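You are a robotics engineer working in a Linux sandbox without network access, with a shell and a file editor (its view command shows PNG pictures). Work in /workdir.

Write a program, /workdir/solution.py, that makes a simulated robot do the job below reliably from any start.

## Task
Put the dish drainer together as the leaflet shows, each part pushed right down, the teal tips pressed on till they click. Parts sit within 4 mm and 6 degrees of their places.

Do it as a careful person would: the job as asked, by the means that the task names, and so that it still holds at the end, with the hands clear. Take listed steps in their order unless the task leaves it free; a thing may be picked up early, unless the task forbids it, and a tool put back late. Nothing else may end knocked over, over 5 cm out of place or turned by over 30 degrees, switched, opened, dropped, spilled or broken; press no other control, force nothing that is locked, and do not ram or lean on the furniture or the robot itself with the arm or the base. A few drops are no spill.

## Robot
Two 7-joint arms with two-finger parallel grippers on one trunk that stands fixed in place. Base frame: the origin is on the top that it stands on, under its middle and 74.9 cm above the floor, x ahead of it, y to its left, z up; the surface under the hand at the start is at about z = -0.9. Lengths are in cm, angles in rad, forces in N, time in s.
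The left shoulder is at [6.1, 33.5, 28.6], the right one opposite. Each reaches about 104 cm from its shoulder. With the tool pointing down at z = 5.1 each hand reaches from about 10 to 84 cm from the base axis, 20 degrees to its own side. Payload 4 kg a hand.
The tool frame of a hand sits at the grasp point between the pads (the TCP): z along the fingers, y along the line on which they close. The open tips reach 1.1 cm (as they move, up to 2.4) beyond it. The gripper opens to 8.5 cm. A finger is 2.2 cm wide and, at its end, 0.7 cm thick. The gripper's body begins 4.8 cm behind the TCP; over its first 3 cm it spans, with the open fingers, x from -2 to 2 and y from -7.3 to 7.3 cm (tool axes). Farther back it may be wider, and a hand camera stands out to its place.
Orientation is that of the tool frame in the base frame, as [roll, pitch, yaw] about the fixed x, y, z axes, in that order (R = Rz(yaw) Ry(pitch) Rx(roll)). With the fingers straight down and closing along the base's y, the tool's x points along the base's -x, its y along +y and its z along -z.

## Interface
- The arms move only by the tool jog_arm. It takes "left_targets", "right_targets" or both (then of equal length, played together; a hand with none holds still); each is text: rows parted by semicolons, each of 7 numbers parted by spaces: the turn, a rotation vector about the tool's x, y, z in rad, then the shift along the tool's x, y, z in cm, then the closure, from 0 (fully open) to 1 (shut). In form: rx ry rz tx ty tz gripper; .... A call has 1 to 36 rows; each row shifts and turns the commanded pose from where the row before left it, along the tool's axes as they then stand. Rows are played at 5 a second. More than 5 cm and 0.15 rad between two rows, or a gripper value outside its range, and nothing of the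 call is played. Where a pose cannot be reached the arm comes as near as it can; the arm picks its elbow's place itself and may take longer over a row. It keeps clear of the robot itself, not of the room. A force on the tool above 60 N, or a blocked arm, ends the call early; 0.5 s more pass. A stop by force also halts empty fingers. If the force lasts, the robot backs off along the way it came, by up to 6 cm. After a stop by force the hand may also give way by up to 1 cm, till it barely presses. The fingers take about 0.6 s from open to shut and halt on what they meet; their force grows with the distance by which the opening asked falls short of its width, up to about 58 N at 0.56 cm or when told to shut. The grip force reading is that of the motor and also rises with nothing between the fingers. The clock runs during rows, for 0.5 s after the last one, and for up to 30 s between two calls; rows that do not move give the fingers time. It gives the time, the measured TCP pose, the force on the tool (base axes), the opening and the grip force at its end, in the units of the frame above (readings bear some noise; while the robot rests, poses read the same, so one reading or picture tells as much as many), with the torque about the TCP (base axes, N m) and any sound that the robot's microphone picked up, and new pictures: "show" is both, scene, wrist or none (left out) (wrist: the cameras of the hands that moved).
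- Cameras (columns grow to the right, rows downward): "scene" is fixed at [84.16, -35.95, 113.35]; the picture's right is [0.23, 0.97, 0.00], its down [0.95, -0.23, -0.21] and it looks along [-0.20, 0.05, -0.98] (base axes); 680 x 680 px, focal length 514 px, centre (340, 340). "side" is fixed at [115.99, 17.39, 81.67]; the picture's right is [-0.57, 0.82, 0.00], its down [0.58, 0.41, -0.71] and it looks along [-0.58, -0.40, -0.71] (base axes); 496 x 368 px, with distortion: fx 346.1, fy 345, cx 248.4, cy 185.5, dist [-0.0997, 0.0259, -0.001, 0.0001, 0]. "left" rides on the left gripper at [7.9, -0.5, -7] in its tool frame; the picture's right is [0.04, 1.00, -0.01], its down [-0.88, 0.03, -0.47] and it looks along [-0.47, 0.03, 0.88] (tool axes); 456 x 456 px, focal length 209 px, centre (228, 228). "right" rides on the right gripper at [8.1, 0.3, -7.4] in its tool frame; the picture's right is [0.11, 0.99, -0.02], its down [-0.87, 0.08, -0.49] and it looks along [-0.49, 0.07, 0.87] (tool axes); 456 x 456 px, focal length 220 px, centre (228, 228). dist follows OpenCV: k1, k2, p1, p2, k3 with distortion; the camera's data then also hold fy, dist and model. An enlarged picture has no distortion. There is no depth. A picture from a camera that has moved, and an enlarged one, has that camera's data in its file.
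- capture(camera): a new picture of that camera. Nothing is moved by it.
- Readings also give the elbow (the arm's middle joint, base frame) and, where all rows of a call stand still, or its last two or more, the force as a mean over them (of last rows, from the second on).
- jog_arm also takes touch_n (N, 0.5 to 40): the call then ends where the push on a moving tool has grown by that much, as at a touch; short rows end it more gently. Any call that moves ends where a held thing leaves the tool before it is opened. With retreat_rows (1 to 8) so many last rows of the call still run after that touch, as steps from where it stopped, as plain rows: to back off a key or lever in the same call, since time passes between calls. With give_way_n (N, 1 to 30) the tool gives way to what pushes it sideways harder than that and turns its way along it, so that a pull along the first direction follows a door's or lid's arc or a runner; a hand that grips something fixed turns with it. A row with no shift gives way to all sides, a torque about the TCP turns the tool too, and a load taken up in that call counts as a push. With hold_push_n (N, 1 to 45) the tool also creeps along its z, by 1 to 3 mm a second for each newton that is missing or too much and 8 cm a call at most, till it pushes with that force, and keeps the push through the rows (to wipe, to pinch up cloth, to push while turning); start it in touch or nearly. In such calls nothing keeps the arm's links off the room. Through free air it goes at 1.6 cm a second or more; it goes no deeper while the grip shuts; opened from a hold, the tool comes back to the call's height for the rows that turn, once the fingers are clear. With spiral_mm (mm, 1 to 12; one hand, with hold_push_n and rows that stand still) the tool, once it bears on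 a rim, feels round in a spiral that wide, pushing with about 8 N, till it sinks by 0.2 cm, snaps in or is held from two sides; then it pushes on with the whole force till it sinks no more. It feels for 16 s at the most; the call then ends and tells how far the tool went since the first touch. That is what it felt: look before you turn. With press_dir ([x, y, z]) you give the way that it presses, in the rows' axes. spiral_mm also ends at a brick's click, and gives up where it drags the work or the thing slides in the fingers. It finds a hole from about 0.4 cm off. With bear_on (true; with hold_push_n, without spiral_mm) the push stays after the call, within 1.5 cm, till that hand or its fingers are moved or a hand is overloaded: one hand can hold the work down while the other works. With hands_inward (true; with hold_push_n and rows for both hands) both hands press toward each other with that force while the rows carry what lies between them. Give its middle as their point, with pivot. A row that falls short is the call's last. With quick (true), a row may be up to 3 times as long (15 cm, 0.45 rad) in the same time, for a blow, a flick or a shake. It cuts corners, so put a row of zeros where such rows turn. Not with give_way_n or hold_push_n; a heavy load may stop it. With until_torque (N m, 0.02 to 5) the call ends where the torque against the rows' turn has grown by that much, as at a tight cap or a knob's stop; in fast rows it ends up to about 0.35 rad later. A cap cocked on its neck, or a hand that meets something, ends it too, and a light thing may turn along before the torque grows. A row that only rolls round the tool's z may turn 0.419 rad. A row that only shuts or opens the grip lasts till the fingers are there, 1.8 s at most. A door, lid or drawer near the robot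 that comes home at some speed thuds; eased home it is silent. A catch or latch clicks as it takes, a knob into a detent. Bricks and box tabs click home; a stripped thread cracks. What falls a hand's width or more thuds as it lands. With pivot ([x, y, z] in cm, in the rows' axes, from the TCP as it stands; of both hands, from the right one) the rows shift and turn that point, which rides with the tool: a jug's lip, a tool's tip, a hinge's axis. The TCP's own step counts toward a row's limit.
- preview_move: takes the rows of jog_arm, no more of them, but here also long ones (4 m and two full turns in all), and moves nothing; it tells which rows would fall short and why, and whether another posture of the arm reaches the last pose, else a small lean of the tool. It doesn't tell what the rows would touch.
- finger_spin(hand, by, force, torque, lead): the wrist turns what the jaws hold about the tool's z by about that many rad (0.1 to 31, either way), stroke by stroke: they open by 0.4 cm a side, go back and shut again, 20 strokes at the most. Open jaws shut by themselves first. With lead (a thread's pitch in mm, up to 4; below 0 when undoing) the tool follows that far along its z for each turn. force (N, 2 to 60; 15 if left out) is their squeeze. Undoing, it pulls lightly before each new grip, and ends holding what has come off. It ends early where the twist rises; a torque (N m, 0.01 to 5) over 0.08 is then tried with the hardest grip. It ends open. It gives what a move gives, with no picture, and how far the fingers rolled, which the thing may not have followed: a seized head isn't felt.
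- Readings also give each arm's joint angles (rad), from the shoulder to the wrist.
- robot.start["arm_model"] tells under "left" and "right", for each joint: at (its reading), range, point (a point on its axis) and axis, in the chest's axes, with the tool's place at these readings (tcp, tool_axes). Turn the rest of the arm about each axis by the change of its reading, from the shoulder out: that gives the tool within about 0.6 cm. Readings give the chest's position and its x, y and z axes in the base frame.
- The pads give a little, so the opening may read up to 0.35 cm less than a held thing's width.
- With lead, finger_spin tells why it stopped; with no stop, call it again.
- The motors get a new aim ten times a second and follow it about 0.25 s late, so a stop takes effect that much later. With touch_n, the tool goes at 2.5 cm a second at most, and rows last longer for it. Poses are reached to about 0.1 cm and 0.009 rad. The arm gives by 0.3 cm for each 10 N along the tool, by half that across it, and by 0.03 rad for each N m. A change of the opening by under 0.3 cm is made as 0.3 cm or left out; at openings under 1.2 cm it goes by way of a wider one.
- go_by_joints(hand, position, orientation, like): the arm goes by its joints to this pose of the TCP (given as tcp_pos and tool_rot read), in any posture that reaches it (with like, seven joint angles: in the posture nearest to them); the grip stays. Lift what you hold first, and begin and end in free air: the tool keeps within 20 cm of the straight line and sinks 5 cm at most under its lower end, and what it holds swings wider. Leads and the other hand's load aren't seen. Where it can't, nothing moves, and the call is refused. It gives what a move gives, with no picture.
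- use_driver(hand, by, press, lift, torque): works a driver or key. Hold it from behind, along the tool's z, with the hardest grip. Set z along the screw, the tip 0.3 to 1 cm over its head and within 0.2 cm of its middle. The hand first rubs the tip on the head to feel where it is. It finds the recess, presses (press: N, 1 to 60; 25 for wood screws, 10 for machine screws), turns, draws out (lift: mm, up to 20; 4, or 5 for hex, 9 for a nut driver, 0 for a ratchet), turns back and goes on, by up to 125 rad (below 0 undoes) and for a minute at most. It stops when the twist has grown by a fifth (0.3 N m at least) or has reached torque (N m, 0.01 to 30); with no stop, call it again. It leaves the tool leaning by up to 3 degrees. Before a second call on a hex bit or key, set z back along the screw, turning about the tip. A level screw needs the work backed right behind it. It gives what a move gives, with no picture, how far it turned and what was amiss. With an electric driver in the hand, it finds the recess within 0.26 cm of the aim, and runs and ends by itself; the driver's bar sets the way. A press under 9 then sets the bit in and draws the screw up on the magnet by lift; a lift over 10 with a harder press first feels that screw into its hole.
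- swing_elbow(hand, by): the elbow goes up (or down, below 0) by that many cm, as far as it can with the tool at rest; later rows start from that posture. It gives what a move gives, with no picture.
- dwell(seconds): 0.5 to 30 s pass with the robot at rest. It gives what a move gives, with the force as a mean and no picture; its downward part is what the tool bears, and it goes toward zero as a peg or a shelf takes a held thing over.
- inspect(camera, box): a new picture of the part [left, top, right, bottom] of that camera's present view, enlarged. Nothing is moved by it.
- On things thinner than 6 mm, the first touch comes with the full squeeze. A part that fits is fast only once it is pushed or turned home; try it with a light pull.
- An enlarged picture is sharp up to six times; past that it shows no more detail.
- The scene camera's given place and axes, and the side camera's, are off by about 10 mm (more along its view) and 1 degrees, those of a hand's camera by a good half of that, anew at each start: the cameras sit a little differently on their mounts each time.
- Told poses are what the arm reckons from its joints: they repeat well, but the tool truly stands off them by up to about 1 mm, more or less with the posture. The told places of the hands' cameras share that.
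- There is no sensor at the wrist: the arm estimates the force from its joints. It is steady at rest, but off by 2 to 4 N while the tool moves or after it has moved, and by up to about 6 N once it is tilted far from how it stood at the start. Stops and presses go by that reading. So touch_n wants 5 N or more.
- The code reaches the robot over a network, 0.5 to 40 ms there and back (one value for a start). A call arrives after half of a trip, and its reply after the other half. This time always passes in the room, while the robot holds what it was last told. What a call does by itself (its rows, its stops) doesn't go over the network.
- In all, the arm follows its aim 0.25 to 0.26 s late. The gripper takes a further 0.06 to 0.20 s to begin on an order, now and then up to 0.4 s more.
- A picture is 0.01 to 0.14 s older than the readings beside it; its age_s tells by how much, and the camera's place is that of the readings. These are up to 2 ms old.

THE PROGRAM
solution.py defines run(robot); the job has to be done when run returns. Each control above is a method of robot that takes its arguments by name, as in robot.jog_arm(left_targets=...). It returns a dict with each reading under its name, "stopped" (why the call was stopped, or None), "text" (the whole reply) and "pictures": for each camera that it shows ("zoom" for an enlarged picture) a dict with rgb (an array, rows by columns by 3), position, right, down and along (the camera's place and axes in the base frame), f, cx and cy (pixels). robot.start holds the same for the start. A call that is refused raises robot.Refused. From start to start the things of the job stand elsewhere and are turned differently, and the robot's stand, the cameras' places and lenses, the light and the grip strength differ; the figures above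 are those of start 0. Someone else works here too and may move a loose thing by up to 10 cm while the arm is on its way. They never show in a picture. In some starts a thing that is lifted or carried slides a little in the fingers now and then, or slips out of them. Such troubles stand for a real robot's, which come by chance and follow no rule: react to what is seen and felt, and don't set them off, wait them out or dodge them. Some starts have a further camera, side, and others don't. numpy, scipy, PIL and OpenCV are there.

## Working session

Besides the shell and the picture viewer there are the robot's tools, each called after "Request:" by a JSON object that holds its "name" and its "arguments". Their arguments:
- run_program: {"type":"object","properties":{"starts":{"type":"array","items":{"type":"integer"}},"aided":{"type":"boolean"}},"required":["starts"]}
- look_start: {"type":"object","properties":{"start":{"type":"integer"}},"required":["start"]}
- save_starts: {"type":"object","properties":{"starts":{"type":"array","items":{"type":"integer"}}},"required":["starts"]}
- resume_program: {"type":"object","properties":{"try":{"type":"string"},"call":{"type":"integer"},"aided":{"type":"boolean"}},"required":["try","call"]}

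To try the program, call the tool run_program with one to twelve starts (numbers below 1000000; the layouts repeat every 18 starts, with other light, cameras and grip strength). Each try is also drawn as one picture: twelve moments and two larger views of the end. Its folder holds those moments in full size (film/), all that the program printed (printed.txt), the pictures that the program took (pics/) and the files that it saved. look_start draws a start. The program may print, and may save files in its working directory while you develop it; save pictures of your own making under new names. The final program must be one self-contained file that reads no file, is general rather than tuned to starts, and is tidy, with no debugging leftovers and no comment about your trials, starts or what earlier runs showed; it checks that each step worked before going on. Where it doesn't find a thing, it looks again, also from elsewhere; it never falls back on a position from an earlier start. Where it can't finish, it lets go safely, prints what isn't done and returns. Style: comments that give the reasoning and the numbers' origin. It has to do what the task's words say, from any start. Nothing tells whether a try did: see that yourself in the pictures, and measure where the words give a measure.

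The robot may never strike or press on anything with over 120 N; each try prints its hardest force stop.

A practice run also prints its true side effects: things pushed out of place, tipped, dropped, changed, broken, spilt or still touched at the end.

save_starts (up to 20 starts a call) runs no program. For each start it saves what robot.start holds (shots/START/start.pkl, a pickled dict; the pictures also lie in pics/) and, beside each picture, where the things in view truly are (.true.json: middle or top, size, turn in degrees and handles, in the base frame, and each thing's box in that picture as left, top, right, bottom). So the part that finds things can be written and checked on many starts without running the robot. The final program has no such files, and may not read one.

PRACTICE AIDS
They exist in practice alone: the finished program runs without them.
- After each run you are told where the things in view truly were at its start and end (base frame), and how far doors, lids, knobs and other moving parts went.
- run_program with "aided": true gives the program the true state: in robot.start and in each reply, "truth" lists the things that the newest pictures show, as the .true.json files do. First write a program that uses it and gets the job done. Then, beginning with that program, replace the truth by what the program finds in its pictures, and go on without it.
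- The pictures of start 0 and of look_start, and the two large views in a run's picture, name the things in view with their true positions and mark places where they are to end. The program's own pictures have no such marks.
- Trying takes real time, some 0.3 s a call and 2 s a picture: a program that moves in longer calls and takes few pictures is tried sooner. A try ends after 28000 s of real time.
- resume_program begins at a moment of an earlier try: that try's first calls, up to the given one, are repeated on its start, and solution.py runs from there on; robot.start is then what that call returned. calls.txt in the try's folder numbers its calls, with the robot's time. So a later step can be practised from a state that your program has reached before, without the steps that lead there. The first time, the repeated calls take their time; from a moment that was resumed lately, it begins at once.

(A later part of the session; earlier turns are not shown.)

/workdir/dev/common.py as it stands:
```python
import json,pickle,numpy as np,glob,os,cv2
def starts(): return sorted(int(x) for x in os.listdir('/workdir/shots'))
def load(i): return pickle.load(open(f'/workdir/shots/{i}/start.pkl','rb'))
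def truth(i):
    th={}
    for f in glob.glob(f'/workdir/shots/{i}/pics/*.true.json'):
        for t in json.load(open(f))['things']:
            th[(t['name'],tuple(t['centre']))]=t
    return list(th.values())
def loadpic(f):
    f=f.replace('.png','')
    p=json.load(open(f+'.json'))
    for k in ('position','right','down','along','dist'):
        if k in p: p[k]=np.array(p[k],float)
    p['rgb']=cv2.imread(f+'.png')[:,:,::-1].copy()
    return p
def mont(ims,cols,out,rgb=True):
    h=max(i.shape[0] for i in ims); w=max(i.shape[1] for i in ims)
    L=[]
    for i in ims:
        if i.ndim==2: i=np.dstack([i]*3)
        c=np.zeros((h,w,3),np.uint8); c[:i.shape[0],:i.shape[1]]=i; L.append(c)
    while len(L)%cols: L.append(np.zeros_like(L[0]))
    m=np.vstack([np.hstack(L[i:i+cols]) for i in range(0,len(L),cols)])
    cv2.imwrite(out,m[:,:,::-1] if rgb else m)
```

```bash
cd /workdir && cat src/h_plan.py
```

```text
# --------------------------------------------------------------------------
# Planning: where the parts go, how to hold them, and from where to watch.
# --------------------------------------------------------------------------

class Place:
    """Where a part belongs: on the base, or on the part in another place. It goes in by depth."""

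    def __init__(self, kind, spot, yaw, depth, on=None):
        self.kind, self.spot, self.yaw, self.depth, self.on = kind, np.array(spot), yaw, depth, on
        self.part, self.tamped = None, False

    def host(self, scene):
        return self.on.part if self.on else scene.base

    def frame(self, scene, like=None):
        """The part's pose when home; of the poses that look the same, the one nearest to like."""
        frame = self.host(scene).frame @ pose(self.spot * scene.scale, (0, 0, self.yaw))
        if like is None:
            return frame
        off = yaw_of(inverse(frame) @ like)
        return frame @ turned(z=off if self.kind in ROUND_KINDS else np.pi * round(off / np.pi))

    def holds(self, scene, frame):
        """Whether a part at this pose is in this place or on its mouth."""
        off = inverse(self.frame(scene, frame)) @ frame
        return length(off[:2, 3]) < 0.5 and -0.5 < off[2, 3] < self.depth * scene.scale + 0.3 and length(turn_of(off)) < 0.2


def leaflet():
    """The places in the order of the leaflet's steps 2 to 7 (step 1 is the base itself).

    The hoops are fitted from the holder's end outward, which leaves one side of each free.
    """
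    hoops = [Place("low hoop" if i >= 3 else "tall hoop", (HOOP_XS[i], HOOP_Y, FLOOR), np.pi / 2, 1.6)
             for i in (5, 4, 3, 2, 1, 0)]
    holder = Place("holder", (SEAT_X, SEAT_Y, FLOOR), 0, 1.16)
    divider = Place("divider", (0, 0, HOLDER_FLOOR), 0, 7.43, holder)
    pegs = [Place("peg", (x, PEG_Y, FLOOR), 0, 1.8) for x in PEG_XS]
    tips = [Place("tip", (0, 0, PEG_SHOULDER), 0, 0.85, peg) for peg in pegs]
    return [*hoops, holder, divider, *pegs, *tips]


LET_GO = 0.4    # by how much the fingers open to let go; the hoops leave room for little more
APPROACH = 2.2  # how far the hand comes and goes along its fingers; farther off it moves straight down or up
PAD = 1.1       # half a finger's width

# tool is in the part's frame; contact is the pinched point in the tool frame.
Grasp = collections.namedtuple("Grasp", "cost tool contact width")
# pick is the tool's pose in the part's frame, put its pose in the goal's frame.
Plan = collections.namedtuple("Plan", "cost part arm grasp opening pick put goal")

# Points that roughly enclose the wrist, the camera and the fingers, in the tool frame.
FINGER_TIPS = np.array([*itertools.product((-PAD, PAD), (-2, 2), (2.4,))])
HAND_CLOUD = np.array([*itertools.product((-4, 4), (-4, 4), range(-35, -6, 7)), *itertools.product((9.5,), (-2, 2), (-7, -13)),
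                       *itertools.product((0,), (-5, 5), (1.1,)), *itertools.product((0,), (-7.3, 7.3), (-4,)), *FINGER_TIPS])


def has_fallen(frame):
    return tilt_of(frame) > 0.3


def before(tool, above=2.3):
    """The pose from which the hand comes to a grasp; by default that of its last look."""
    return raised(tool @ pose((0, 0, -APPROACH)), above)


def pinches(kind):
    """Where a part is pinched, and where else once it has fallen: point, yaw of the hand, width, cost."""
    top, across = HEIGHT[kind], np.pi / 2
    if "hoop" in kind:      # by the bar, or by a leg
        return ([((x, 0, top - WIRE), 0, 2 * WIRE, 0.4 * abs(x)) for x in (0, -0.8, 0.8, -1.6, 1.6)],
                [((x, 0, top - 2.5 - down), yaw, 2 * WIRE, 1 + 0.4 * down) for x in (-HOOP_SPAN, HOOP_SPAN)
                 for yaw in (0, across) for down in np.arange(0, top - 3, 1.2)])
    if kind == "holder":    # right across, or by an end wall
        return ([((0, y, 7.3), across, 5.6, 0.3 * abs(y)) for y in (0, -1.5, 1.5, -3, 3)]
                + [((0, y, 7.3), 0, 0.28, 3) for y in (-4.36, 4.36)],
                [((0, y, z), across, 5.6, 1) for y in (-3, 0, 3) for z in (1.3, 4.25)]
                + [((x, y, 7.7), 0, 0.28, 3) for x in (-1, 0, 1) for y in (-4.36, 4.36)])
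    if kind == "divider":   # by the faces of its tab, or by its edges or other faces
        return ([((0, 0, 9.7), 0, 0.4, 0)],
                [((0, 0, 9.8), across, 2.74, 0.5)] + [((0, 0, z), across, 4.9, 1) for z in (1.5, 4, 6.5)]
                + [((x, 0, z), 0, 0.4, 1) for x, z in ((0, 1), (-1.5, 4), (1.5, 4))])
    if kind == "peg":
        return [((0, 0, 7.4), 0, 1.2, 0)], [((0, 0, z), 0, 1.2, 0.3 * (7.4 - z)) for z in np.arange(7.4, 0, -1.3)]
    return [((0, 0, 0.9), 0, 1.7, 0)], [((0, 0, 0.7), 0, 1.7, 0)]


# How far the finger tips go past the pinched point; the deeper, the more a part can slide and still be held.
DEPTHS = {"low hoop": (1.7, 1.0, 0.5), "tall hoop": (1.7, 1.0, 0.5), "holder": (1.5, 0.4),
          "divider": (1.4, 0.5), "peg": (1.3, 0.6), "tip": (0.6, 0.3, 0.1)}
LYING_HEIGHT = {"low hoop": WIRE, "tall hoop": WIRE, "holder": 0.9, "divider": 0.2, "peg": 0.6, "tip": 0.85}


def grasps(kind, scale, fallen):
    """All ways to hold a part, from every side."""
    usual, other = pinches(kind)
    # Each pinch with: where on the pad (aside, deep), and a roll; a round bar can be taken aslant.
    holds = [(*pinch, 0, depth, 0.4 * rank, roll) for pinch in usual for rank, depth in enumerate(DEPTHS[kind])
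             for roll in (np.arange(-2 - 6 * fallen, 3 + 6 * fallen) * 0.15 if "hoop" in kind else [0])]
    if fallen:
        # The floor lets the finger tips only just past a lying part, and a leaning pad only with its corner.
        low = max(LYING_HEIGHT[kind] * scale - 0.2, 0)
        inset = low / np.sqrt(2)
        holds += [(*pinch, *spot, 0) for pinch in other
                  for spot in ((0, 1.2, 0), (0, low, 0.5), (PAD - inset, inset, 1), (inset - PAD, inset, 1))]
    found = []
    for point, yaw, width, cost, aside, depth, risk, roll in holds:
        contact = np.array([aside, 0, finger_reach(width * scale) - depth])
        for lean in np.arange(-20, 20) * np.pi / 20:
            if fallen or abs(lean) < 0.8:
                tool = pointing_down(np.array(point) * scale, yaw, roll=roll) @ turned(y=lean) @ pose(-contact)
                found.append(Grasp(cost + risk, tool, contact, width * scale))
    return found


def slant(tools):
    """A cost for leaning the hand, and more for tipping the line on which it closes."""
    lean, roll = np.arccos(np.clip(-tools[..., 2, 2], -1, 1)), np.arcsin(np.clip(tools[..., 2, 1], -1, 1))
    return lean + 1.5 * lean ** 2 + abs(roll)


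class Room:
    """What is in a hand's way round a part that is, or is to be, at some pose."""

    def __init__(self, scene, part, frame):
        self.scene, self.foot = scene, scene.shape(part, frame).corners()[:, 2].min()
        others = [thing for thing in scene.things if thing is not part and not thing.hand]
        flats = [thing for thing in others if thing.kind in FLAT_KINDS]
        self.ground, self.low = Shape.joined([scene.shape(thing) for thing in flats]), scene.balls(flats, 0.8)
        # The hand comes from above, so it cannot get under a bar.
        bars = scene.balls([thing for thing in others if "hoop" in thing.kind], 0.8)
        curtains = np.concatenate([bars - [0, 0, drop, 0] for drop in (2, 4, 6)])
        self.parts = np.r_[scene.balls([thing for thing in others if thing not in flats], 0.8),
                           curtains[curtains[:, 2] > scene.table + 3]]
        # Whether the part would catch on another on its way up.
        own = scene.shape(part, frame).skin(0.8)[:, None]
        self.covered = ((length((self.parts - own)[..., :2]) < (self.parts + own)[..., 3] - 0.3)
                        & ((self.parts - own)[..., 2] > 0.3)).any()
        count = 24 if part.kind in ROUND_KINDS else 2
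        self.twins = np.array([frame @ turned(z=2 * np.pi * i / count) for i in range(count)])

    def tools(self, grasp):
        """The poses for a grasp in which the hand leans by 57 degrees at most, with the fingers over the table."""
        tools = self.twins @ grasp.tool
        lowest = tools[:, 2, 3] - abs(tools[:, 2, :3]) @ [PAD, grasp.width / 2 + 1, finger_reach(grasp.width)]
        return tools[(tools[:, 2, 2] < -0.54) & (lowest > self.scene.table)]

    def crowding(self, hand, tool, wanted):
        """A cost for how near the hand comes to other parts (wanted cm is ample) and to the ground."""
        def gap(balls):
            local = apply(inverse(tool), balls[:, :3])
            near = (abs(local[:, :2]) < np.minimum([4, 8] - local[:, 2:], 12)).all(1) & (local[:, 2] < 3.5)
            return (hand.distance(local[near]) - balls[near, 3]).min(initial=9)

        corners = apply(tool, hand.corners())
        to_ground = min(self.ground.distance(corners[corners[:, 2] < self.scene.table + 4]).min(initial=9),
                        corners[:, 2].min() - self.scene.table)
        passed = np.r_[self.parts, self.parts + np.append(APPROACH * tool[:3, 2], 0)]   # as the approach meets them
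        to_parts = gap(passed) if to_ground > 0.08 else 0
        if to_parts < 0.1 or (to_ground := min(to_ground, gap(self.low))) < 0.08:
            return np.inf
        return 6 * max(0, 1 - to_parts / wanted) ** 2 + 3 * max(0, 1 - to_ground / 0.3) ** 2


class Planner:
    def __init__(self, rig):
        self.rig, self.scene = rig, rig.scene
        self.shunned = []   # tool poses at which taking a part has failed

    def lifted(self, tool, load=None):
        """The tool pose at the height where the hand and a part in it just clear everything."""
        scene = self.scene
        points = apply(tool, np.r_[HAND_CLOUD, scene.shape(load).corners()] if load else HAND_CLOUD)
        skyline = np.maximum(scene.table + OVER_KIT * scene.scale, scene.leaflet_top(points))
        return raised(tool, (skyline - points[:, 2]).max())

    def strain(self, arm, tool, foot):
        """A cost for how hard a pose, and the lift from it, are on the arm, and for risking the leaflet."""
        top = raised(tool, self.scene.table + OVER_KIT * self.scene.scale - foot)
        if (arm.stretch(top) > ARM_REACH + 1.5      # the lift may slant a little
                or not all(map(arm.reaches, (tool, before(tool), arm.within_reach(top))))):
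            return np.inf
        cloud = apply(tool, HAND_CLOUD)
        failures = sum(length(apply(other, FINGER_TIPS) - apply(tool, FINGER_TIPS)).max() < 0.8 for other in self.shunned)
        return (slant(tool) + 0.1 * arm.twist(tool) ** 2 + 0.012 * max(0, arm.stretch(top) - 66) ** 2 + 3 * failures
                + 1.5 * np.clip(self.scene.leaflet_top(cloud) - cloud[:, 2] - 2, 0, 7).max())

    def best_pose(self, arm, room, grasp, hands, wanted, budget, yaw=None):
        """The cheapest (cost, tool pose, opening) for a grasp in a room, among (opening, its cost, shape)."""
        best = (budget, None, None)
        tools = [(self.strain(arm, tool, room.foot) + (0 if yaw is None else wrap(yaw_of(tool) - yaw) ** 2), tool)
                 for tool in room.tools(grasp)]
        for opening, cost, hand in hands:
            for strain, tool in sorted(tools, key=lambda entry: entry[0]):
                if cost + strain < best[0]:
                    best = min(best, (cost + strain + room.crowding(hand, tool, wanted), tool, opening),
                               key=lambda entry: entry[0])
        return best

    def plan(self, parts, goal, budget=16.0, ways=None):
        """The cheapest way to take one of the parts to a goal pose, or None."""
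        scene, best = self.scene, None
        hand = functools.cache(scene.hand)
        for part in parts:
            here, there = Room(scene, part, part.frame), Room(scene, part, goal)
            own = scene.shape(part, np.eye(4)).skin(0.5)
            options = [(grasp.cost + sum(slant(room.tools(grasp)).min(initial=np.inf) for room in (here, there)), grasp)
                       for grasp in ways or grasps(part.kind, scene.scale, has_fallen(part.frame))]
            for (least, grasp), arm in itertools.product(sorted(options, key=lambda option: option[0]),
                                                         self.rig.arms.values()):
                if least >= budget:
                    break
                local = apply(inverse(grasp.tool), own[:, :3])
                hands = [(opening, risk, hand(arm.side, opening)) for gap, risk in ((0.8, 0), (0.5, 0.5), (0.3, 2))
                         for opening in [min(grasp.width + 2 * gap, WIDE)]
                         if (hand(arm.side, opening).distance(local) - own[:, 3]).min() > 0.2]
                # Reaching across to the other arm's side crowds the arm that is to watch.
                across = length(part.frame[:3, 3] - arm.shoulder) > length(part.frame[:3, 3] - self.rig.other(arm).shoulder)
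                cost = grasp.cost + 0.5 * across + 4 * here.covered
                first, pick, opening = self.best_pose(arm, here, grasp, hands, 1.0, budget - cost)
                if pick is None:
                    continue
                # The fingers hide a tip, unless the gap between them faces the watching camera.
                yaw = np.sign(arm.shoulder[1]) if part.kind == "tip" and not has_fallen(part.frame) else None
                parting = [(grasp.width + LET_GO, 0, hand(arm.side, grasp.width + LET_GO))]
                second, put, _ = self.best_pose(arm, there, grasp, parting, 0.2, budget - cost - first, yaw)
                if put is not None:
                    budget = cost + first + second
                    best = Plan(budget, part, arm, grasp, opening, inverse(part.frame) @ pick, inverse(goal) @ put, goal)
        return best

    def relay(self, part, goal, spot):
        """A plan to put a part on a free spot, so that it can be taken from there to the goal."""
        scene, best = self.scene, None
        quarters = {"holder": (0, 1), "tip": (0, 1)}.get(part.kind, (1,))    # the others do not stand by themselves
        stops = []
        for quarter, yaw in itertools.product(quarters, np.arange(8) * np.pi / 4):
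            stop = self.resting(part, spot, turned(z=yaw) @ turned(x=quarter * np.pi / 2))
            now, part.frame = part.frame, stop
            onward = self.plan([part], goal, 12)
            part.frame = now
            stops += [(onward.cost, stop)] if onward else []
        budget = 24.0
        for onward, stop in sorted(stops, key=lambda entry: entry[0]):
            if plan := self.plan([part], stop, min(budget - onward, 16)):
                best, budget = plan, plan.cost + onward - 0.5
        # Failing that, it is set down as it is; it is freer there, and may topple into a better pose.
        for yaw in np.arange(4) * np.pi / 2:
            if not best and length(part.frame[:3, 3] - spot) > 12:
                best = self.plan([part], self.resting(part, spot, turned(z=yaw) @ part.frame))
        return best

    def resting(self, part, spot, turn):
        """The pose in which a part, turned so, has its middle over a spot and just touches it."""
        frame = pose(spot, turn[:3, :3]) @ inverse(self.scene.middle(part.kind))
        balls = self.scene.shape(part, frame).skin(0.4)
        return raised(frame, spot[2] - (balls[:, 2] - balls[:, 3]).min())

    def lookout(self, arm, part, frame, tools):
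        """A pose from which this arm's camera best watches the other arm work.

        The other hand passes through the tool poses and at the last has the part at frame.
        Its own camera sees the part from one side only; the second view should add the rest.
        """
        scene, worker = self.scene, self.rig.other(arm)
        shape, target = scene.shape(part, frame), frame[:3, 3]
        cover = [scene.shape(t) for t in scene.things if t is not part] + [scene.hand(worker.side, 1.2).at(tools[-1])]
        swept = np.concatenate([worker.skeleton(joints) for joints in worker.postures(worker.path(tools))[::-3]])

        def information(eye):
            slope = Edges(shape, cover, eye, 0.15 if part.kind == "tip" else 0.3).slope(frame) / [1, 1, 1, 5, 5, 5]
            return slope.T @ slope

        known = information(apply(tools[-1], scene.brackets[worker.side][:3, 3])) + 0.2 * np.eye(6)
        options = [(0, arm.aim)] * self.rig.sees(arm.side, target)
        for azimuth, distance in itertools.product(np.sign(arm.shoulder[1]) * np.arange(0.5, 2.7, 0.21), (28, 38, 50)):
            eye = np.append(target[:2] + distance * np.array([np.cos(azimuth), np.sin(azimuth)]), 38)
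            tool = arm.looking_at(target, eye, arm.bearing(eye) + np.clip(wrap(azimuth - arm.bearing(eye)), -1, 1))
            tool[2, 3] = OVER_LEAFLET
            if arm.reaches(tool) and length(tool[:2, 3] - arm.shoulder[:2]) > 25 and tool[0, 3] > 15:
                options.append((0.3 + 0.005 * distance, tool))
        options = [(cost + np.log(np.linalg.inv(known + information(apply(tool, scene.brackets[arm.side][:3, 3])))
                                  .diagonal()[:5].sum()), tool) for cost, tool in options]
        for _, tool in sorted(options, key=lambda option: option[0]):
            joints = arm.postures(arm.path([tool]))[-1]
            if tool[2, 3] > OVER_LEAFLET - 3 and length(arm.skeleton(joints)[:, None] - swept).min() > 17:
                return tool
        return Survey.home(arm)
```

```bash
cd /workdir && cat src/i_job.py
```

```text
# --------------------------------------------------------------------------
# The job.
# --------------------------------------------------------------------------

# Pushes grow stage by stage (N). Push fits take up to 36 N, but the pads may slip from
# about 30 N on, so the hardest stages are left to pressing on a part's top.
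PUSHES = (12, 20, 26, 31, 37, 44)
FIRM, GRIPPED = 20, 31      # the least push for every part, and the most through the pads
HOVER = 0.7                 # the gap at which a held part is lined up with its place
ATTEMPTS = 10               # for each place; a fallen part may take three


class Job:
    def __init__(self, robot):
        self.scene = Scene()
        self.rig = Rig(robot, self.scene)
        self.survey, self.planner = Survey(self.rig), Planner(self.rig)
        self.places = leaflet()
        self.worker = None      # the arm that is at work while the other watches
        self.held = None        # the plan by which a part is being held
        self.doubt = None       # a spot where things are not as they were believed to be

    # ---- The course of the job

    def assemble(self):
        """Fill the places in their order, until a last look finds every part at home."""
        self.survey.begin()
        for _ in range(3):
            for place in self.places:
                self.fill(place)
            self.look_over()
            if all(place.part for place in self.places):
                return

    def fill(self, place):
        for _ in range(ATTEMPTS):
            if place.part:
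                return
            try:
                self.attempt(place)
            except Trouble as trouble:
                print(f"Trying anew, as {trouble}.")
                D("TROUBLE", trouble)
                if isinstance(trouble, OutOfReach):
                    self.worker = None      # so that both arms set out from their home postures
        if not place.part:
            raise Trouble(f"a {place.kind} could not be fitted")

    def attempt(self, place):
        """Do the next thing that brings a part nearer to its place."""
        scene, retry = self.scene, self.held
        self.recover()
        started = [part for part in scene.loose(place.kind) if place.holds(scene, part.frame)]
        if started and not self.held and not place.tamped:
            place.tamped = True     # if that does not help, the part is taken out again
            # A tip that has not clicked stands 2.5 to 4 mm high.
            return self.check(started[0], place, 0.35 if self.tamp(started[0], place) else 0.17)
        if not self.held:
            plan = self.choose(place, started or scene.loose(place.kind))
            self.take(plan, place)
            if not place.holds(scene, plan.goal):
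                return self.set_down(plan.goal @ plan.put)
        part, place.tamped = self.held.part, False
        try:
            home = self.insert(place)
        except Trouble:
            if self.held is retry and self.holding():   # it failed twice in this grasp
                self.planner.shunned.append(retry.goal @ retry.put)
                self.put_aside()
            raise
        self.let_go()
        return self.check(part, place, 0.2 if home else -1)

    def holding(self):
        """Whether the fingers still have something between them; the thinnest wall is 0.28 cm."""
        return self.held is not None and self.held.arm.opening > 0.15

    def recover(self):
        """Lift the hands clear after a mishap, and find out anew where things are."""
        if self.held and not self.holding():
            D("  DROPPED at", self.held.arm.tool[:3, 3])
            self.doubt = (self.rig.frame_of(self.held.part) @ self.scene.middle(self.held.part.kind))[:3, 3]
            self.scene.things.remove(self.held.part)
            self.held = None
        for arm in self.rig.arms.values():
            try:
                self.lift(arm)
            except OutOfReach:
                self.survey.park(arm)
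        if self.doubt is not None:
            spot, self.doubt, self.worker = self.doubt, None, None
            self.survey.recount(spot)
            D("  missing", {kind: self.survey.missing(kind) for kind in KIT if self.survey.missing(kind)})

    def look_over(self):
        """Look at the whole drainer from several sides, and reopen any place whose part is not at home."""
        scene, self.worker = self.scene, None
        arm = min(self.rig.arms.values(), key=lambda arm: length(scene.base.frame[:3, 3] - arm.shoulder))
        points = self.points(scene.base, *(place.part for place in self.places))
        views = self.survey.views_from(arm, SEARCH_STATIONS, points, 0.06)
        self.survey.follow_base(views)
        for place in self.places[::-1]:
            part = place.part
            # A tip hides its peg's top, and so tells for both.
            covered = part.kind == "peg" and any(other.on is place and other.part for other in self.places)
            if not covered and self.seating(part, place, views) > 0.35:
                print(f"A {part.kind} is not at home.")
                D("  FINAL", part.kind)
                part.place = place.part = None
                self.doubt = part.frame[:3, 3]

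    def finish(self):
        """Put down what is held, take the hands away, and tell what is left to do."""
        steps = [self.put_aside] * self.holding()
        for arm in self.rig.arms.values():
            steps += [functools.partial(self.lift, arm)] * bool(self.scene.things)
            steps += [functools.partial(self.survey.park, arm)]
        for step in steps:
            try:
                step()
            except Trouble as trouble:
                print(f"While clearing up, {trouble}.")
        left = collections.Counter(place.kind for place in self.places if not place.part)
        print("Not fitted: " + ", ".join(f"{count} x {kind}" for kind, count in left.items()) if left
              else "The dish drainer is put together.")

    # ---- Getting about

    def points(self, *things):
        return np.concatenate([self.scene.shape(thing, self.rig.frame_of(thing)).corners() for thing in things])

    def load(self, arm):
        return self.held.part if self.held and self.held.arm is arm else None

    def lift(self, arm):
        """Go straight up till hand and load are clear, slowly at first to leave a socket."""
        rise = (self.planner.lifted(arm.aim, self.load(arm)) - arm.aim)[2, 3]
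        if rise > 0.5:
            arm.move(raised(arm.aim, min(rise, 2.5)), pace=0.8)
        if rise > 2.5:
            arm.move(arm.within_reach(raised(arm.aim, rise - 2.5)), pace=2.5)

    def carry(self, arm, tool):
        """Take the load, just clear of everything, to above a tool pose."""
        self.lift(arm)
        height = arm.aim[2, 3]      # it turns with the hand upright, which keeps the joints off their ends
        path = arm.path([upright(arm.aim, height), upright(tool, height), raised(tool, height - tool[2, 3])], pace=3)
        arm.move(*(arm.within_reach(self.planner.lifted(step, self.load(arm))) for step in path), pace=3.5, rest=1)

    def engage(self, plan, place):
        """Make a plan's arm the worker, and send the other to where it can watch the place."""
        watcher = self.rig.other(plan.arm)
        if plan.arm is not self.worker:
            self.survey.park(watcher)
            self.survey.park(plan.arm)
            self.worker = plan.arm
        lookout = self.survey.home(watcher)
        if self.held or place.holds(self.scene, plan.goal):
            above = raised(place.frame(self.scene), place.depth * self.scene.scale + HOVER)
            tools = [self.planner.lifted(self.rig.frame_of(plan.part) @ plan.pick), above @ plan.put]
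            lookout = self.planner.lookout(watcher, plan.part, above, tools)
        if length((lookout - watcher.aim)[:3, 3]) > 1:
            watcher.travel(lookout, OVER_LEAFLET, opening=WIDE)

    def reach_for(self, arm, tool):
        """Bring the wide open hand to above a pose; from afar, over the leaflet."""
        arm.asked_opening = WIDE
        if arm.aim[2, 3] > OVER_LEAFLET - 3:
            arm.travel(arm.within_reach(self.planner.lifted(tool)), OVER_LEAFLET)
        else:
            self.carry(arm, tool)

    # ---- Taking a part

    def choose(self, place, parts):
        """Plan to take one of the parts to its place or, if none can be held for that, to a free spot first."""
        goal = place.frame(self.scene)
        plan = self.planner.plan(parts, goal)
        for part in parts if not plan else []:
            self.worker = None
            for arm in sorted(self.rig.arms.values(), key=lambda arm: length(part.frame[:3, 3] - arm.shoulder)):
                plan = plan or self.planner.relay(part, goal, self.survey.free_spot(arm))
            D("  RELAY", plan is not None)
        if not plan:
            self.doubt = (parts[0] if parts else self.scene.base).frame[:3, 3]
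            raise Trouble(f"no {place.kind} was found that can be taken")
        D("=== PLAN", self.places.index(place), plan.part.kind, plan.arm.side, "cost %.1f" % plan.cost, "at", plan.part.frame[:3, 3], "lean %.2f %.2f" % tuple(np.arccos(np.clip([-(plan.part.frame @ plan.pick)[2, 2], -(plan.goal @ plan.put)[2, 2]], -1, 1))), "open %.1f" % plan.opening, plan.grasp.contact)
        return plan

    def take(self, plan, place):
        """Look at a part from above and again from close by, since it may be moved meanwhile, and grip it."""
        scene, arm, part = self.scene, plan.arm, plan.part
        self.engage(plan, place)
        self.doubt = (part.frame @ scene.middle(part.kind))[:3, 3]
        self.planner.shunned.append(part.frame @ plan.pick)     # until it has worked
        self.reach_for(arm, before(part.frame @ plan.pick))
        views = self.rig.look(arm.side, self.points(part), 2)
        self.verify(part, views, views)
        if not self.survey.fresh:
            self.verify_neighbours(part, arm)
        self.survey.fresh = False
        near = before(part.frame @ plan.pick)
        arm.move(arm.within_reach(self.planner.lifted(near)), opening=plan.opening, rest=2)
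        if arm.lower(near) < 0.4:
            latest = self.rig.look(arm.side, self.points(part), 2)
            self.verify(part, latest + views, latest)
        tool = part.frame @ plan.pick
        if (length((arm.tool - near)[:3, 3]) > 0.5 or arm.lower(before(tool, 0)) > 0.4
                or arm.lower(tool, -tool[:3, 2]) > 0.3):
            raise Trouble(f"the hand met something on its way down to the {part.kind}")
        if has_fallen(part.frame):      # every tenth of a millimetre counts here, so feel for the floor
            arm.lower(raised(tool, -0.35), pace=0.15)
        else:
            arm.settle(tool)
        arm.grip(0)
        D("gripped", arm.opening, "of %.2f" % plan.grasp.width, arm.reading("force"), (inverse(tool) @ arm.tool)[:3, 3])
        if abs(arm.opening - plan.grasp.width) > 0.25:
            arm.grip(plan.opening)
            arm.move(before(tool, 0), pace=1)
            raise Trouble(f"the fingers missed the {part.kind}")
        # The fingers draw the part onto their middle; along the pads it stays where it was.
        part.frame = pose((inverse(arm.tool) @ tool)[:3, 3] * [1, 0, 1]) @ inverse(plan.pick)
        part.hand, self.held, self.doubt = arm.side, plan, None
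        self.planner.shunned.pop()

    def verify(self, part, views, latest):
        """Refine a loose part's pose; one view tells little along its line of sight, so it may only move a little."""
        last = part.frame
        self.scene.fit({part: settling(part, 0.03, 0.003, 0.002, 0.01)}, views, [0.4] + FROM_NEAR)
        share, count = self.scene.match(part, latest)
        D("pre-grasp", round(share, 2), count, (part.frame - last)[:3, 3], turn_of(part.frame @ inverse(last)))
        if count >= 15 and share < FOUND or length(((part.frame - last) @ self.scene.middle(part.kind))[:3, 3]) > 0.7:
            raise Trouble(f"the {part.kind} is no longer where it was")

    def verify_neighbours(self, part, arm):
        scene = self.scene
        around = [other for other in scene.loose() if other is not part and length((other.frame - part.frame)[:2, 3]) < 14]
        views = self.rig.look(arm.side, self.points(*around), 2) if around else []
        for other in around:
            last = other.frame
            share, count = scene.fit({other: settling(other, 0.03)}, views, [0.4] + FROM_NEAR[:2])[other]
            other.frame = last
            if count >= 40 and share < 0.4:
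                raise Trouble(f"a {other.kind} near the {part.kind} has been moved")

    # ---- Fitting a held part

    def insert(self, place):
        """Put the held part into its place and push. Returns whether that seemed to take it home."""
        scene, plan = self.scene, self.held
        arm, height = plan.arm, place.depth * scene.scale + HOVER
        if arm is not self.worker:
            self.engage(plan, place)
        for _ in range(3):      # the base may be moved while the arm is on its way
            home = place.frame(scene)
            self.carry(arm, home @ plan.put)
            self.watch_base(arm)
            if length((place.frame(scene) - home)[:3, 3]) < 1:
                break
        self.sight(place)
        for aside in [(0, 0), (0, 0), (0.15, 0), (-0.15, 0), (0, 0.12), (0, -0.12)]:
            for _ in range(3):
                arm.move(raised(self.home_tool(place), height), pace=1.5, rest=1)
                self.sight(place)
                if length((self.home_tool(place) - arm.tool)[:2, 3]) < 0.25:
                    break
            home = pose((*aside, 0)) @ self.home_tool(place)
            arm.move(raised(home, height))
            clicks = self.rig.clicks
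            short = self.press(arm, home, place, GRIPPED)
            # A tip rests on its peg until it clicks; the other parts have to be well past their mouths.
            if place.kind == "tip" or short < height - HOVER - 0.5:
                return place.kind != "tip" or self.rig.clicks > clicks
            D("  RETRY")
            arm.move(raised(home, height), pace=0.5)
        raise Trouble(f"the {place.kind} does not go in")

    def watch_base(self, arm):
        """Follow the base with both cameras; if it is not at its place, over their whole fields."""
        cameras = [self.rig.other(arm).side, arm.side]
        for order, points in ((cameras, self.points(self.scene.base)), (cameras, None), (cameras[::-1], None)):
            finest = None if points is not None else 0.13
            if self.survey.follow_base([view for camera in order for view in self.rig.look(camera, points, 3, finest)]):
                return
        self.doubt = self.scene.base.frame[:3, 3]
        raise Trouble("the base is no longer where it was")

    def home_tool(self, place):
        """The tool pose that has the held part at home."""
        part = self.held.part
        return place.frame(self.scene, self.rig.frame_of(part)) @ inverse(part.frame)

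    def sight(self, place):
        """Measure the part in the hand and its place in the same two pictures, so that most errors cancel."""
        scene, arm, part, host = self.scene, self.held.arm, self.held.part, place.host(self.scene)
        points = np.r_[self.points(part), [raised(place.frame(scene), place.depth - 2)[:3, 3]]]
        views = [view for camera in (arm.side, self.rig.other(arm).side) for view in self.rig.look(camera, points, 3)]
        contact, believed = pose(self.held.grasp.contact), part.frame

        def play(slide, swivel):    # between flat pads a part can only slide and swivel
            return np.array([slide, 0.03, slide, 0.02, swivel, 0.01]), inverse(part.frame) @ contact

        def fit_all(reaches, hunt=()):
            free = {host: leeway(0.2, 0.05, 0.02, 0.02), scene.base: leeway(0.3, 0.05, 1e-4, 0.01), part: play(0.2, 0.06)}
            return scene.fit(free, views, reaches, sway=0.1, hunt=hunt)

        result = fit_all([0.4] + FROM_NEAR, [part])
        # It may have slid by more than a fit can follow. So it is tried all over the pads, and
        # another pose wins if it shows clearly more edges.
        fits = [(evidence(*result[part]) + 3 + 0.05 * result[part][1], part.frame)]
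        for x, z, swivel in itertools.product((-1, 0, 1), (-1.6, -0.8, 0, 0.8), (-0.17, 0.17)):
            part.frame = about(contact, pose((x, 0, z), (0, swivel, 0))) @ believed
            fits.append((evidence(*scene.fit({part: play(0.35, 0.12)}, views, [0.2], hunt=[part])[part]), part.frame))
        part.frame = max(fits, key=lambda fit: fit[0])[1]
        if part.frame is not fits[0][1]:
            D("  SLID", result[part], fits[0][0], max(fit[0] for fit in fits))
            result = fit_all(FROM_NEAR)
        D("  sight", arm.opening, *["%s %.2f/%d" % (t.kind, *result[t]) for t in result], (inverse(contact) @ part.frame @ inverse(believed) @ contact)[:3, 3].round(2), turn_of(part.frame @ inverse(believed)))
        if result[host][0] < FOUND:
            self.doubt = host.frame[:3, 3]
            raise Trouble(f"the {host.kind} is not seen where it was")
        if result[part][0] < FOUND:
            part.frame = believed
            raise Trouble(f"the {part.kind} is not seen in the hand")

    def press(self, arm, home, place, most):
        """Come down to a touch and push ever harder, till a click or till the part is home.

        Returns how far the tool stays above the home pose.
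        """
        clicks = self.rig.clicks
        short = arm.lower(raised(home, -1.5), pace=0.3) - 1.5
        slipping = min(short, 0) - 0.5
        D("  touch %.2f" % short, (arm.tool - home)[:3, 3], arm.reading("force"))
        for force in (force for force in PUSHES if force <= most):
            last = np.inf
            while slipping < short < last - 0.25 and not (place.kind == "tip" and self.rig.clicks > clicks):
                arm.bear(force)
                last, short = short, (arm.tool - home)[2, 3]
                D("  push", force, (arm.tool - home)[:3, 3], arm.reading("force"), arm.opening)
            if place.kind != "tip" and self.held and force >= FIRM and short < 0.3:
                break
        if arm.push:
            arm.bear(0)
        if self.held and not self.holding():
            raise Trouble(f"the {place.kind} has left the fingers")
        return short

    def let_go(self):
        """Open the fingers a little and draw them back along themselves."""
        arm, part = self.held.arm, self.held.part
        part.frame, part.hand = self.rig.frame_of(part), None
        arm.grip(max(self.held.grasp.width, arm.opening) + LET_GO)
        self.held, self.doubt = None, part.frame[:3, 3]     # until it has been seen there
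        arm.move(before(arm.aim, 0), before(arm.aim, 1.3), pace=1.1)
        arm.move(arm.within_reach(raised(self.planner.lifted(arm.aim), 2.5)), pace=3)
        arm.grip(WIDE)

    def tamp(self, part, place):
        """Press a part that is not fully home on its top with the finger tips. Returns as insert does."""
        scene = self.scene
        opening = 4.6 * scene.scale if part.kind == "holder" else 0     # one finger on each long wall
        top = pointing_down((0, 0, HEIGHT[part.kind] * scene.scale + finger_reach(opening) + 0.3), np.pi / 2)
        plan = self.planner.plan([part], place.frame(scene), ways=[Grasp(0, top, UP, opening)])
        D("=== TAMP", self.places.index(place), part.kind, plan and plan.arm.side)
        if not plan:
            raise Trouble(f"the top of the {part.kind} cannot be reached")
        self.engage(plan, place)
        self.reach_for(plan.arm, plan.goal @ plan.put)
        self.check(part, place, -1)
        home = raised(place.frame(scene) @ plan.put, -0.3)
        plan.arm.move(self.planner.lifted(home), opening=opening, rest=4)
        clicks = self.rig.clicks
        self.press(plan.arm, home, place, max(PUSHES))
        plan.arm.move(raised(self.planner.lifted(home), 2.5), pace=2)
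        plan.arm.grip(WIDE)
        return place.kind != "tip" or self.rig.clicks > clicks

    def seating(self, part, place, views):
        """How high a part stands in its place; infinitely, if it is not seen there."""
        scene, fits = self.scene, []
        if place.on:
            place.on.part.frame = place.on.frame(scene, place.on.part.frame)
        around = {place.host(scene): leeway(0.03, 0.02, 0.001, 0.02), scene.base: leeway(0.3, 0.05, 1e-4, 0.01)}
        play = leeway(0.08, 0.15, 0.02 if "hoop" in part.kind else 0.008, 0.008)    # hoops rock in their sockets
        scene.fit(around, views, FROM_NEAR[1:], sway=0.1)
        for height in (0, 0.5, 1.1):
            part.frame = raised(place.frame(scene, part.frame), height)
            share, count = scene.fit({part: play}, views, FROM_NEAR[1:3], hunt=[part])[part]
            fits.append((evidence(share - 0.06 * height, count), part.frame))
        part.frame = max(fits, key=lambda fit: fit[0])[1]
        share, count = scene.fit(around | {part: play}, views, FROM_NEAR[1:], sway=0.1)[part]
        D("  CHECK %.2f" % share, count, (inverse(place.frame(scene, part.frame)) @ part.frame @ scene.middle(part.kind) - scene.middle(part.kind))[:3, 3], "tilt %.3f" % tilt_of(part.frame), part.kind, "base", scene.base.frame[:3, 3])
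        # Half of the divider's edges are lost against the holder's dark inside.
        seen = share > FOUND * (0.5 if part.kind == "divider" else 1) and place.holds(scene, part.frame)
        return (part.frame - place.frame(scene))[2, 3] if seen else np.inf

    def check(self, part, place, allowed):
        """See that a part stands in its place, and count it as fitted if it is no higher than allowed."""
        scene = self.scene
        high = np.clip((part.frame - place.frame(scene))[2, 3], 0, place.depth)
        self.watch_base(self.worker)
        part.frame = raised(place.frame(scene, part.frame), high)
        views = [view for arm in (self.worker, self.rig.other(self.worker))
                 for view in self.rig.look(arm.side, self.points(part), 3)]
        high = self.seating(part, place, views)
        if high == np.inf:
            self.doubt = part.frame[:3, 3]
            raise Trouble(f"the {part.kind} does not stand in its place")
        self.doubt = None
        if high < allowed:
            part.frame, part.place, place.part = place.frame(scene, part.frame), place, part

    # ---- Putting a part down

    def set_down(self, tool):
        """Lower the held part onto the table, where the tool has about this pose, and let go."""
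        arm = self.held.arm
        self.carry(arm, tool)
        short = arm.lower(raised(tool, 1))
        if short < 0.3:
            short = arm.lower(raised(tool, -1.5), pace=0.15) - 1.5
        D("  set down", short)
        arm.move(raised(arm.aim, 0.2), pace=0.2)    # takes the touch's push off
        self.let_go()

    def put_aside(self):
        """Put the held part on a free spot just as it is held, to take it afresh or to give up."""
        plan, self.worker = self.held, None
        self.lift(plan.arm)
        spot = self.survey.free_spot(plan.arm)
        turn = pointing_down(spot, plan.arm.bearing(spot)) @ plan.part.frame
        self.set_down(plan.arm.within_reach(self.planner.resting(plan.part, spot, turn) @ inverse(plan.part.frame)))


def run(robot):
    job = Job(robot)
    try:
        job.assemble()
    except Trouble as trouble:
        print(f"Giving up, as {trouble}.")
    finally:
        job.finish()
```

```bash
cd /workdir/dev && cat build.sh hooks.py off.py t3.py ed.py; ls; ls ../runs | tail -30
```

```text
#!/bin/bash
# build.sh [extra main]  -> solution.py with dev hooks ; build.sh final -> clean
cd /workdir
if [ "$1" = final ]; then cat src/[0a-z]_*.py | grep -v '^\s*D(' > solution.py
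else cat src/[0a-z]_*.py $1 dev/hooks.py > solution.py; fi
python3 -c "import ast;ast.parse(open('solution.py').read())"


# ---- DEV HOOKS
import pickle, time, os
np.set_printoptions(precision=3,suppress=True,linewidth=200)
_views=[]; _calls=[]; _t0=time.time(); _rig=[]
_out=open('dev.txt','w')
def D(*a):
    print('%6.1f'%(_rig[0].state['t'] if _rig else 0),'#%d'%len(_calls),*a,file=_out,flush=True)
_look=Rig.look
def _look2(self,camera,*a,**k):
    vs=_look(self,camera,*a,**k)
    for i,v in enumerate(vs):
        v.n=len(_views)
        _views.append(dict(camera=camera,tools=v.tools,robot=vars(v.robot),station=v.station,t=self.state['t'],call=len(_calls)-len(vs)+i+1,mounts=dict(self.scene.mounts),scale=self.scene.scale,
            things=[(t.kind,t.frame.copy(),t.hand,t.place is not None) for t in self.scene.things],truth=self.state.get('truth')))
    return vs
Rig.look=_look2
_call=Rig.call
def _call2(self,name,**k):
    if not _rig: _rig.append(self)
    t=time.time(); r=_call(self,name,**k)
    _calls.append((name,k,{a:b for a,b in r.items() if a not in('pictures',)},time.time()-t))
    ex={a:b for a,b in r.items() if a not in self.robot.start and a not in('taken','truth') and 'mean force' not in a and 'joints allow' not in a and 'stopped in' not in a and a!='stops so far' and 'hardest' not in a}
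    if name!='inspect' and (r['stopped'] or ex): D('   >',name,{a:b for a,b in k.items() if 'targets' not in a},(r['stopped'] or '')[:90].replace('the force on the tool changed by as much as was asked','touch'),ex)
    return r
Rig.call=_call2
_run=run
def run(robot):
    try: _run(robot)
    finally:
        pickle.dump((_views,_calls),open('log.pkl','wb'))
        D('real %.0f s; calls %.0f s of which pictures %.0f s (%d)'%(time.time()-_t0,sum(c[3] for c in _calls),sum(c[3] for c in _calls if c[0]=='inspect'),len(_views)))
# drop practice: only when aided
_rng=np.random.default_rng(); _drop={}
_carry=Job.carry
def _carry2(self,arm,tool):
    if self.load(arm) and _drop.pop('now',0):
        self.lift(arm)
        path=[arm.within_reach(self.planner.lifted(s,self.load(arm))) for s in arm.path([raised(tool,(arm.aim-tool)[2,3])],pace=3)]
        k=int(_rng.uniform(0,.85)*len(path))
        if k: arm.move(*path[:k],pace=3.5)
        arm.move(*path[k:k+2],pace=2,opening=self.held.grasp.width+1.5); arm.move(rest=3); arm.grip(0)
        raise Trouble('practice drop')
    _carry(self,arm,tool)
Job.carry=_carry2
_fill=Job.fill
def _fill2(self,place):
    if 'truth' not in self.rig.robot.start: return _fill(self,place)
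    if place.part or place.on and not place.on.part or getattr(place,'tried',0): return
    place.tried=1; _drop['now']=_rng.uniform()<DROP_P.get(place.kind,1)
    try: _fill(self,place)
    except Trouble as t:
        D('FAILED',t)
        if self.holding(): self.put_aside()
Job.fill=_fill2
_recount=Survey.recount
def _recount2(self,spot):
    _recount(self,spot)
    if 'truth' in self.rig.robot.start:
        T=self.rig.call('capture',camera='scene').get('truth') or []
        D('  TRUTH',[(t['name'],t['centre'],t['tilt'],t['yaw']) for t in (T['things'] if isinstance(T,dict) else T) if t.get('tilt',0)>6])
        for k in KIT:
            if self.missing(k): D('LOST',k); KIT[k]-=self.missing(k)
Survey.recount=_recount2
_choose=Job.choose
def _choose2(self,place,parts):
    if 'truth' in self.rig.robot.start and (not parts or getattr(place,'none',0)>=2): self.doubt=None; raise Trouble('skipped')
    try: return _choose(self,place,parts)
    except Trouble: place.none=getattr(place,'none',0)+1; raise
Job.choose=_choose2
_over=Job.look_over
Job.look_over=lambda self: _over(self) if all(p.part for p in self.places) else None
DROP_P={'low hoop':.15,'tall hoop':.15}
from common import *
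import time,sys
for _f in sorted(glob.glob('/workdir/src/[a-z]_*.py')): exec(compile(open(_f).read(),_f,'exec'))
np.set_printoptions(precision=3,suppress=True,linewidth=200,legacy='1.25')
def D(*a): print(*a)
NAMES={'drainer base':'base','tall black hoop':'tall hoop','low teal hoop':'low hoop','cutlery holder':'holder','black peg':'peg','teal tip':'tip','black divider':'divider'}
def true_things(T):
    return [Thing(NAMES[t['name']],pose(t['centre'][:2]+[t['foot_top_z'][0]],(0,0,np.radians(t['yaw']+90*('hoop' in t['name']))))) for t in T if t['name'] in NAMES]
class Run:
    def __init__(s,d):
        s.d=d=glob.glob('/workdir/runs/'+d)[0]; s.meta,s.calls=pickle.load(open(d+'/log.pkl','rb'))
        s.files=sorted(glob.glob(d+'/pics/*_zoom.png'),key=lambda f:int(os.path.basename(f).split('_')[0])); s.start=int(d.split('start')[1].split('_')[0])
        s.scene=Scene()
        L=[i for i in starts() if i%18==s.start%18][0]; s.T=sorted(truth(L),key=lambda t:t['name']!='drainer base')
    def view(s,i):
        m=s.meta[i]; v=View(loadpic(s.files[i]),m['camera'],s.scene.mounts,m['tools'],Shape(**m['robot'])); v.station=m['station']; v.n=i; return v
    def views(s,c0,c1): return [s.view(i) for i,m in enumerate(s.meta) if c0<=m['call']<=c1]
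    def restore(s,i):
        m=s.meta[i]; s.scene.mounts.update(m['mounts']); s.scene.scale=m['scale']; s.scene.things=[]
        for k,f,h,p in m['things']:
            t=Thing(k,f.copy()); t.hand=h; s.scene.things.append(t)
def overlay(sc,v,things=None,gain=1.):
    im=np.clip(v.rgb*gain,0,255).astype(np.uint8)
    for t in sc.things if things is None else things:
        e=sc.edges(t,v)
        if len(e):
            o,c=e.measure(.15)
            for p,oo,cc in zip(v.project(e.place),o,c): cv2.circle(im,(int(p[0]*16),int(p[1]*16)),10,(0,255,0) if cc>.4 and abs(oo)<max(.06,.8*v.pixel_at(e.place)) else (255,0,0),-1,cv2.LINE_AA,4)
    cv2.putText(im,f'{v.n} {v.camera}',(3,14),0,.5,(255,255,0),1)
    return cv2.resize(im,(456,456*im.shape[0]//im.shape[1]),interpolation=cv2.INTER_AREA)
# replay the searches of runs
from off import *
import off,re
class FR: pass
def searches(r):
    for l in open(r.d+'/dev.txt'):
        if ' SEARCH ' in l:
            m=re.search(r'\[(.*)\] (\d+) (\d+)',l); yield np.array(eval(m[1])+(0,)),int(m[2]),int(m[3])
def setup(r,mid,i,n):
    r.restore(i); sc=r.scene
    for t,m in zip(sc.things,r.meta[i]['things']): t.place=m[3] or None
    rig=FR(); rig.scene=sc; return Survey(rig),[r.view(k) for k in range(i,i+n)][::-1]
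if __name__=='__main__':
  log=[]; off.D=lambda *a: log.append(a)
  for name in sys.argv[1:]:
    r=Run(name); t0=time.time(); log.clear()
    for k,(mid,i,n) in enumerate(list(searches(r))[:2]):
        S,vs=setup(r,mid,i,n); S.review(vs,mid,15); print([v.shift[:3,3].round(2) for v in vs[::4]])
        S.find_parts(vs,Planes(vs,mid,21),[q for q in KIT if ('hoop' in q)==k])
        if k==0: mont([overlay(r.scene,v) for v in vs[::2][:8]],4,'/tmp/m.png')
    print(name,[(l[1][:4],l[2]) for l in log if l[0] in('  confirm','   fallen') and l[2]>.45],'%.0fs'%(time.time()-t0))
def sub(f,*pairs):
    f='/workdir/'+f; s=open(f).read()
    for a,b in pairs:
        assert s.count(a)==1,(f,a,s.count(a)); s=s.replace(a,b)
    open(f,'w').write(s)
def between(f,a,b,new):
    f='/workdir/'+f; s=open(f).read(); assert s.count(a)==1,(a,s.count(a)); i=s.index(a); j=s.index(b,i+len(a)) if b else len(s)
    open(f,'w').write(s[:i]+new+s[j:])
a.py
build.sh
calls.py
common.py
dims.py
dims2.py
ed.py
ev.sh
hooks.py
leafH.pkl
mont.py
off.py
see.py
show.sh
sum.py
t1.py
t10.py
t11.py
t2.py
t3.py
t4.py
t5.py
t6.py
t7.py
t8.py
t9.py
t_ik.py
x1.py
x2.py
x3.py
x4.py
xlib.py
002_start0
004_start1
005_start1
006_start1
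007_start0
007_start26
008_start1
008_start10
009_start1
009_start10
010_start1
010_start10
011_start1
011_start3
012_start1
012_start3
012_start4
012_start5
013_start3
013_start5
014_start2
014_start7
015_start7
015_start9
```

```bash
cd /workdir && grep -h "FOUND" runs/01[45]*/dev.txt | cut -c1-130; echo; grep -h "confirm" runs/01[2345]*/dev.txt | awk '{k=$4; if($5=="hoop"||$5=="tray"){k=$4$5; c=$7; s=$6} else {c=$6; s=$5}; print k, c, s}' | sort -k1,1 -k2,2n | awk '{if($1!=p){printf "\n%s:",$1; n=0}; p=$1; if(n++<10) printf " %s/%s",$2,$3}'
```

```text
 256.7 #232   FOUND tall hoop 0.97 [ 45.231 -22.412   1.025] up [ 0.1   -0.965 -0.244]
 256.7 #232   FOUND low hoop 0.92 [ 53.09  -28.493   0.238] up [-0. -1. -0.]
 369.5 #307   FOUND tall hoop 0.94 [ 44.762 -19.02    0.504] up [-0.014 -0.983 -0.183]
 369.5 #307   FOUND low hoop 0.92 [ 49.682 -20.361   1.24 ] up [-0.002  1.     0.013]
 571.3 #452   FOUND tall hoop 0.96 [ 39.712 -12.919   1.184] up [0.034 0.954 0.297]
 725.8 #557   FOUND tall hoop 0.96 [ 41.589 -18.732  -0.329] up [ 0.  1. -0.]
1108.6 #854   FOUND peg 0.99 [58.524 16.545 -0.181] up [0. 1. 0.]
1197.6 #929   FOUND peg 0.98 [38.339 22.902 -0.216] up [-0.  1. -0.]
1234.0 #954   FOUND tip 0.9 [46.418 23.313  0.013] up [-0.  1.  0.]
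1330.2 #1027   FOUND tall hoop 0.88 [37.63  -9.116  6.106] up [ 0.027 -0.076  0.997]
1330.2 #1027   FOUND tip 0.85 [46.375 14.183  1.401] up [ 0.  1. -0.]
 179.5 #161   FOUND low hoop 0.93 [ 37.505 -33.03    1.308] up [-0.223  0.945  0.238]
 271.1 #235   FOUND low hoop 0.92 [ 46.751 -46.909   0.979] up [0.059 0.944 0.325]
 423.5 #333   FOUND tall hoop 0.92 [ 42.467 -55.739   0.295] up [-0.  1.  0.]
 423.5 #333   FOUND tall hoop 0.92 [ 33.259 -55.615   0.747] up [ 0.058 -0.98  -0.189]
 423.5 #333   FOUND tall hoop 0.87 [ 37.96  -53.9     1.421] up [ 0.121 -0.993 -0.016]
 460.2 #358   FOUND low hoop 0.93 [ 40.449 -30.385   1.301] up [-0.168  0.946  0.277]
 423.2 #364   FOUND holder 0.76 980 [41.36   3.776  2.785] up [-0.981 -0.195  0.004]
 542.6 #432   FOUND divider 0.87 596 [65.981 10.564  2.141] up [-0.006 -0.978 -0.207]
 662.3 #513   FOUND peg 0.97 403 [55.235  3.249  0.442] up [0.    0.99  0.139]
 894.7 #691   FOUND divider 0.71 85 [73.623 25.281  8.341] up [-0.192 -0.549 -0.813]
 944.5 #724   FOUND divider 0.87 484 [64.876  9.666  2.005] up [-0.006  0.981 -0.194]
1451.6 #1141   FOUND peg 0.85 416 [52.179 -0.974  0.368] up [-0.     0.985  0.172]
1663.2 #1302   FOUND peg 0.8 109 [19.91   0.055  1.198] up [0.    0.676 0.737]
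1721.9 #1336   FOUND peg 1.0 32 [38.843 17.353  0.274] up [0.    0.675 0.737]
1818.0 #1418   FOUND peg 0.87 68 [20.336  1.125  1.462] up [0.    0.673 0.74 ]
2021.8 #1588   FOUND peg 0.94 52 [  1.175 -16.      2.293] up [0.    0.838 0.546]
2374.8 #1855   FOUND tip 0.8 190 [ 61.98  -15.068   0.274] up [0. 1. 0.]
2665.8 #2067   FOUND tip 0.82 185 [62.2    9.964  0.711] up [-0.  1. -0.]
 412.8 #364   FOUND peg 0.96 453 [48.41  20.602  0.104] up [-0.  1. -0.]
 734.5 #642   FOUND peg 0.85 33 [60.027 27.337  7.594] up [-0.     0.323 -0.946]
 820.9 #718   FOUND peg 0.98 458 [59.092 24.693  0.526] up [ 0.  1. -0.]
 820.9 #718   FOUND peg 0.94 414 [51.722 21.481  1.999] up [ 0.     0.984 -0.18 ]
 955.6 #827   FOUND peg 0.96 406 [30.617 41.469  0.131] up [-0.  1.  0.]
1386.7 #1138   FOUND tip 0.73 33 [47.768 27.864  0.854] up [-0.  1.  0.]
1488.1 #1215   FOUND tip 0.82 262 [64.831 16.982  0.368] up [ 0.  1. -0.]
1707.3 #1407   FOUND tip 0.86 256 [47.835 28.704  1.44 ] up [-0.     0.674 -0.739]
1769.0 #1451   FOUND tip 0.77 192 [57.477 19.015  0.399] up [-0.  1. -0.]
1840.7 #1501   FOUND tip 0.83 397 [37.898 51.739  0.407] up [-0.  1. -0.]


divider: 217/0.38 322/0.11 353/0.29 420/0.27 457/0.91 471/0.24 483/0.82 497/0.78 501/0.88 505/0.88
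holder: 1673/0.95 1675/0.97 1796/0.98 1820/0.97 1885/0.97 1893/0.92 1907/0.94 1936/0.98 1941/0.96 1953/0.9
hooptray: 473/0.73 500/0.81 535/0.7 535/0.7 538/0.7 540/0.7 553/0.66 583/0.64 632/0.76 639/0.79
lowhoop: 99/0.45 131/0.07 206/0.09 221/0.09 228/0.17 267/0.1 373/0.12 374/0.06 389/0.16 397/0.03
peg: 43/0.7 45/0.82 53/0.23 76/0.28 84/0.0 84/0.44 87/0.05 90/0.08 102/0.25 115/0.21
pegtray: 421/0.71 421/0.72 426/0.58 431/0.53 442/0.48 442/0.5 455/0.67 457/0.66 502/0.6 548/0.55
tallhoop: 254/0.48 280/0.08 305/0.27 328/0.44 354/0.04 384/0.39 439/0.29 455/0.35 459/0.39 496/0.34
tip: 23/0.35 28/0.32 45/0.27 58/0.28 64/0.34 69/0.35 81/0.28 101/0.18 114/0.15 165/0.03
```

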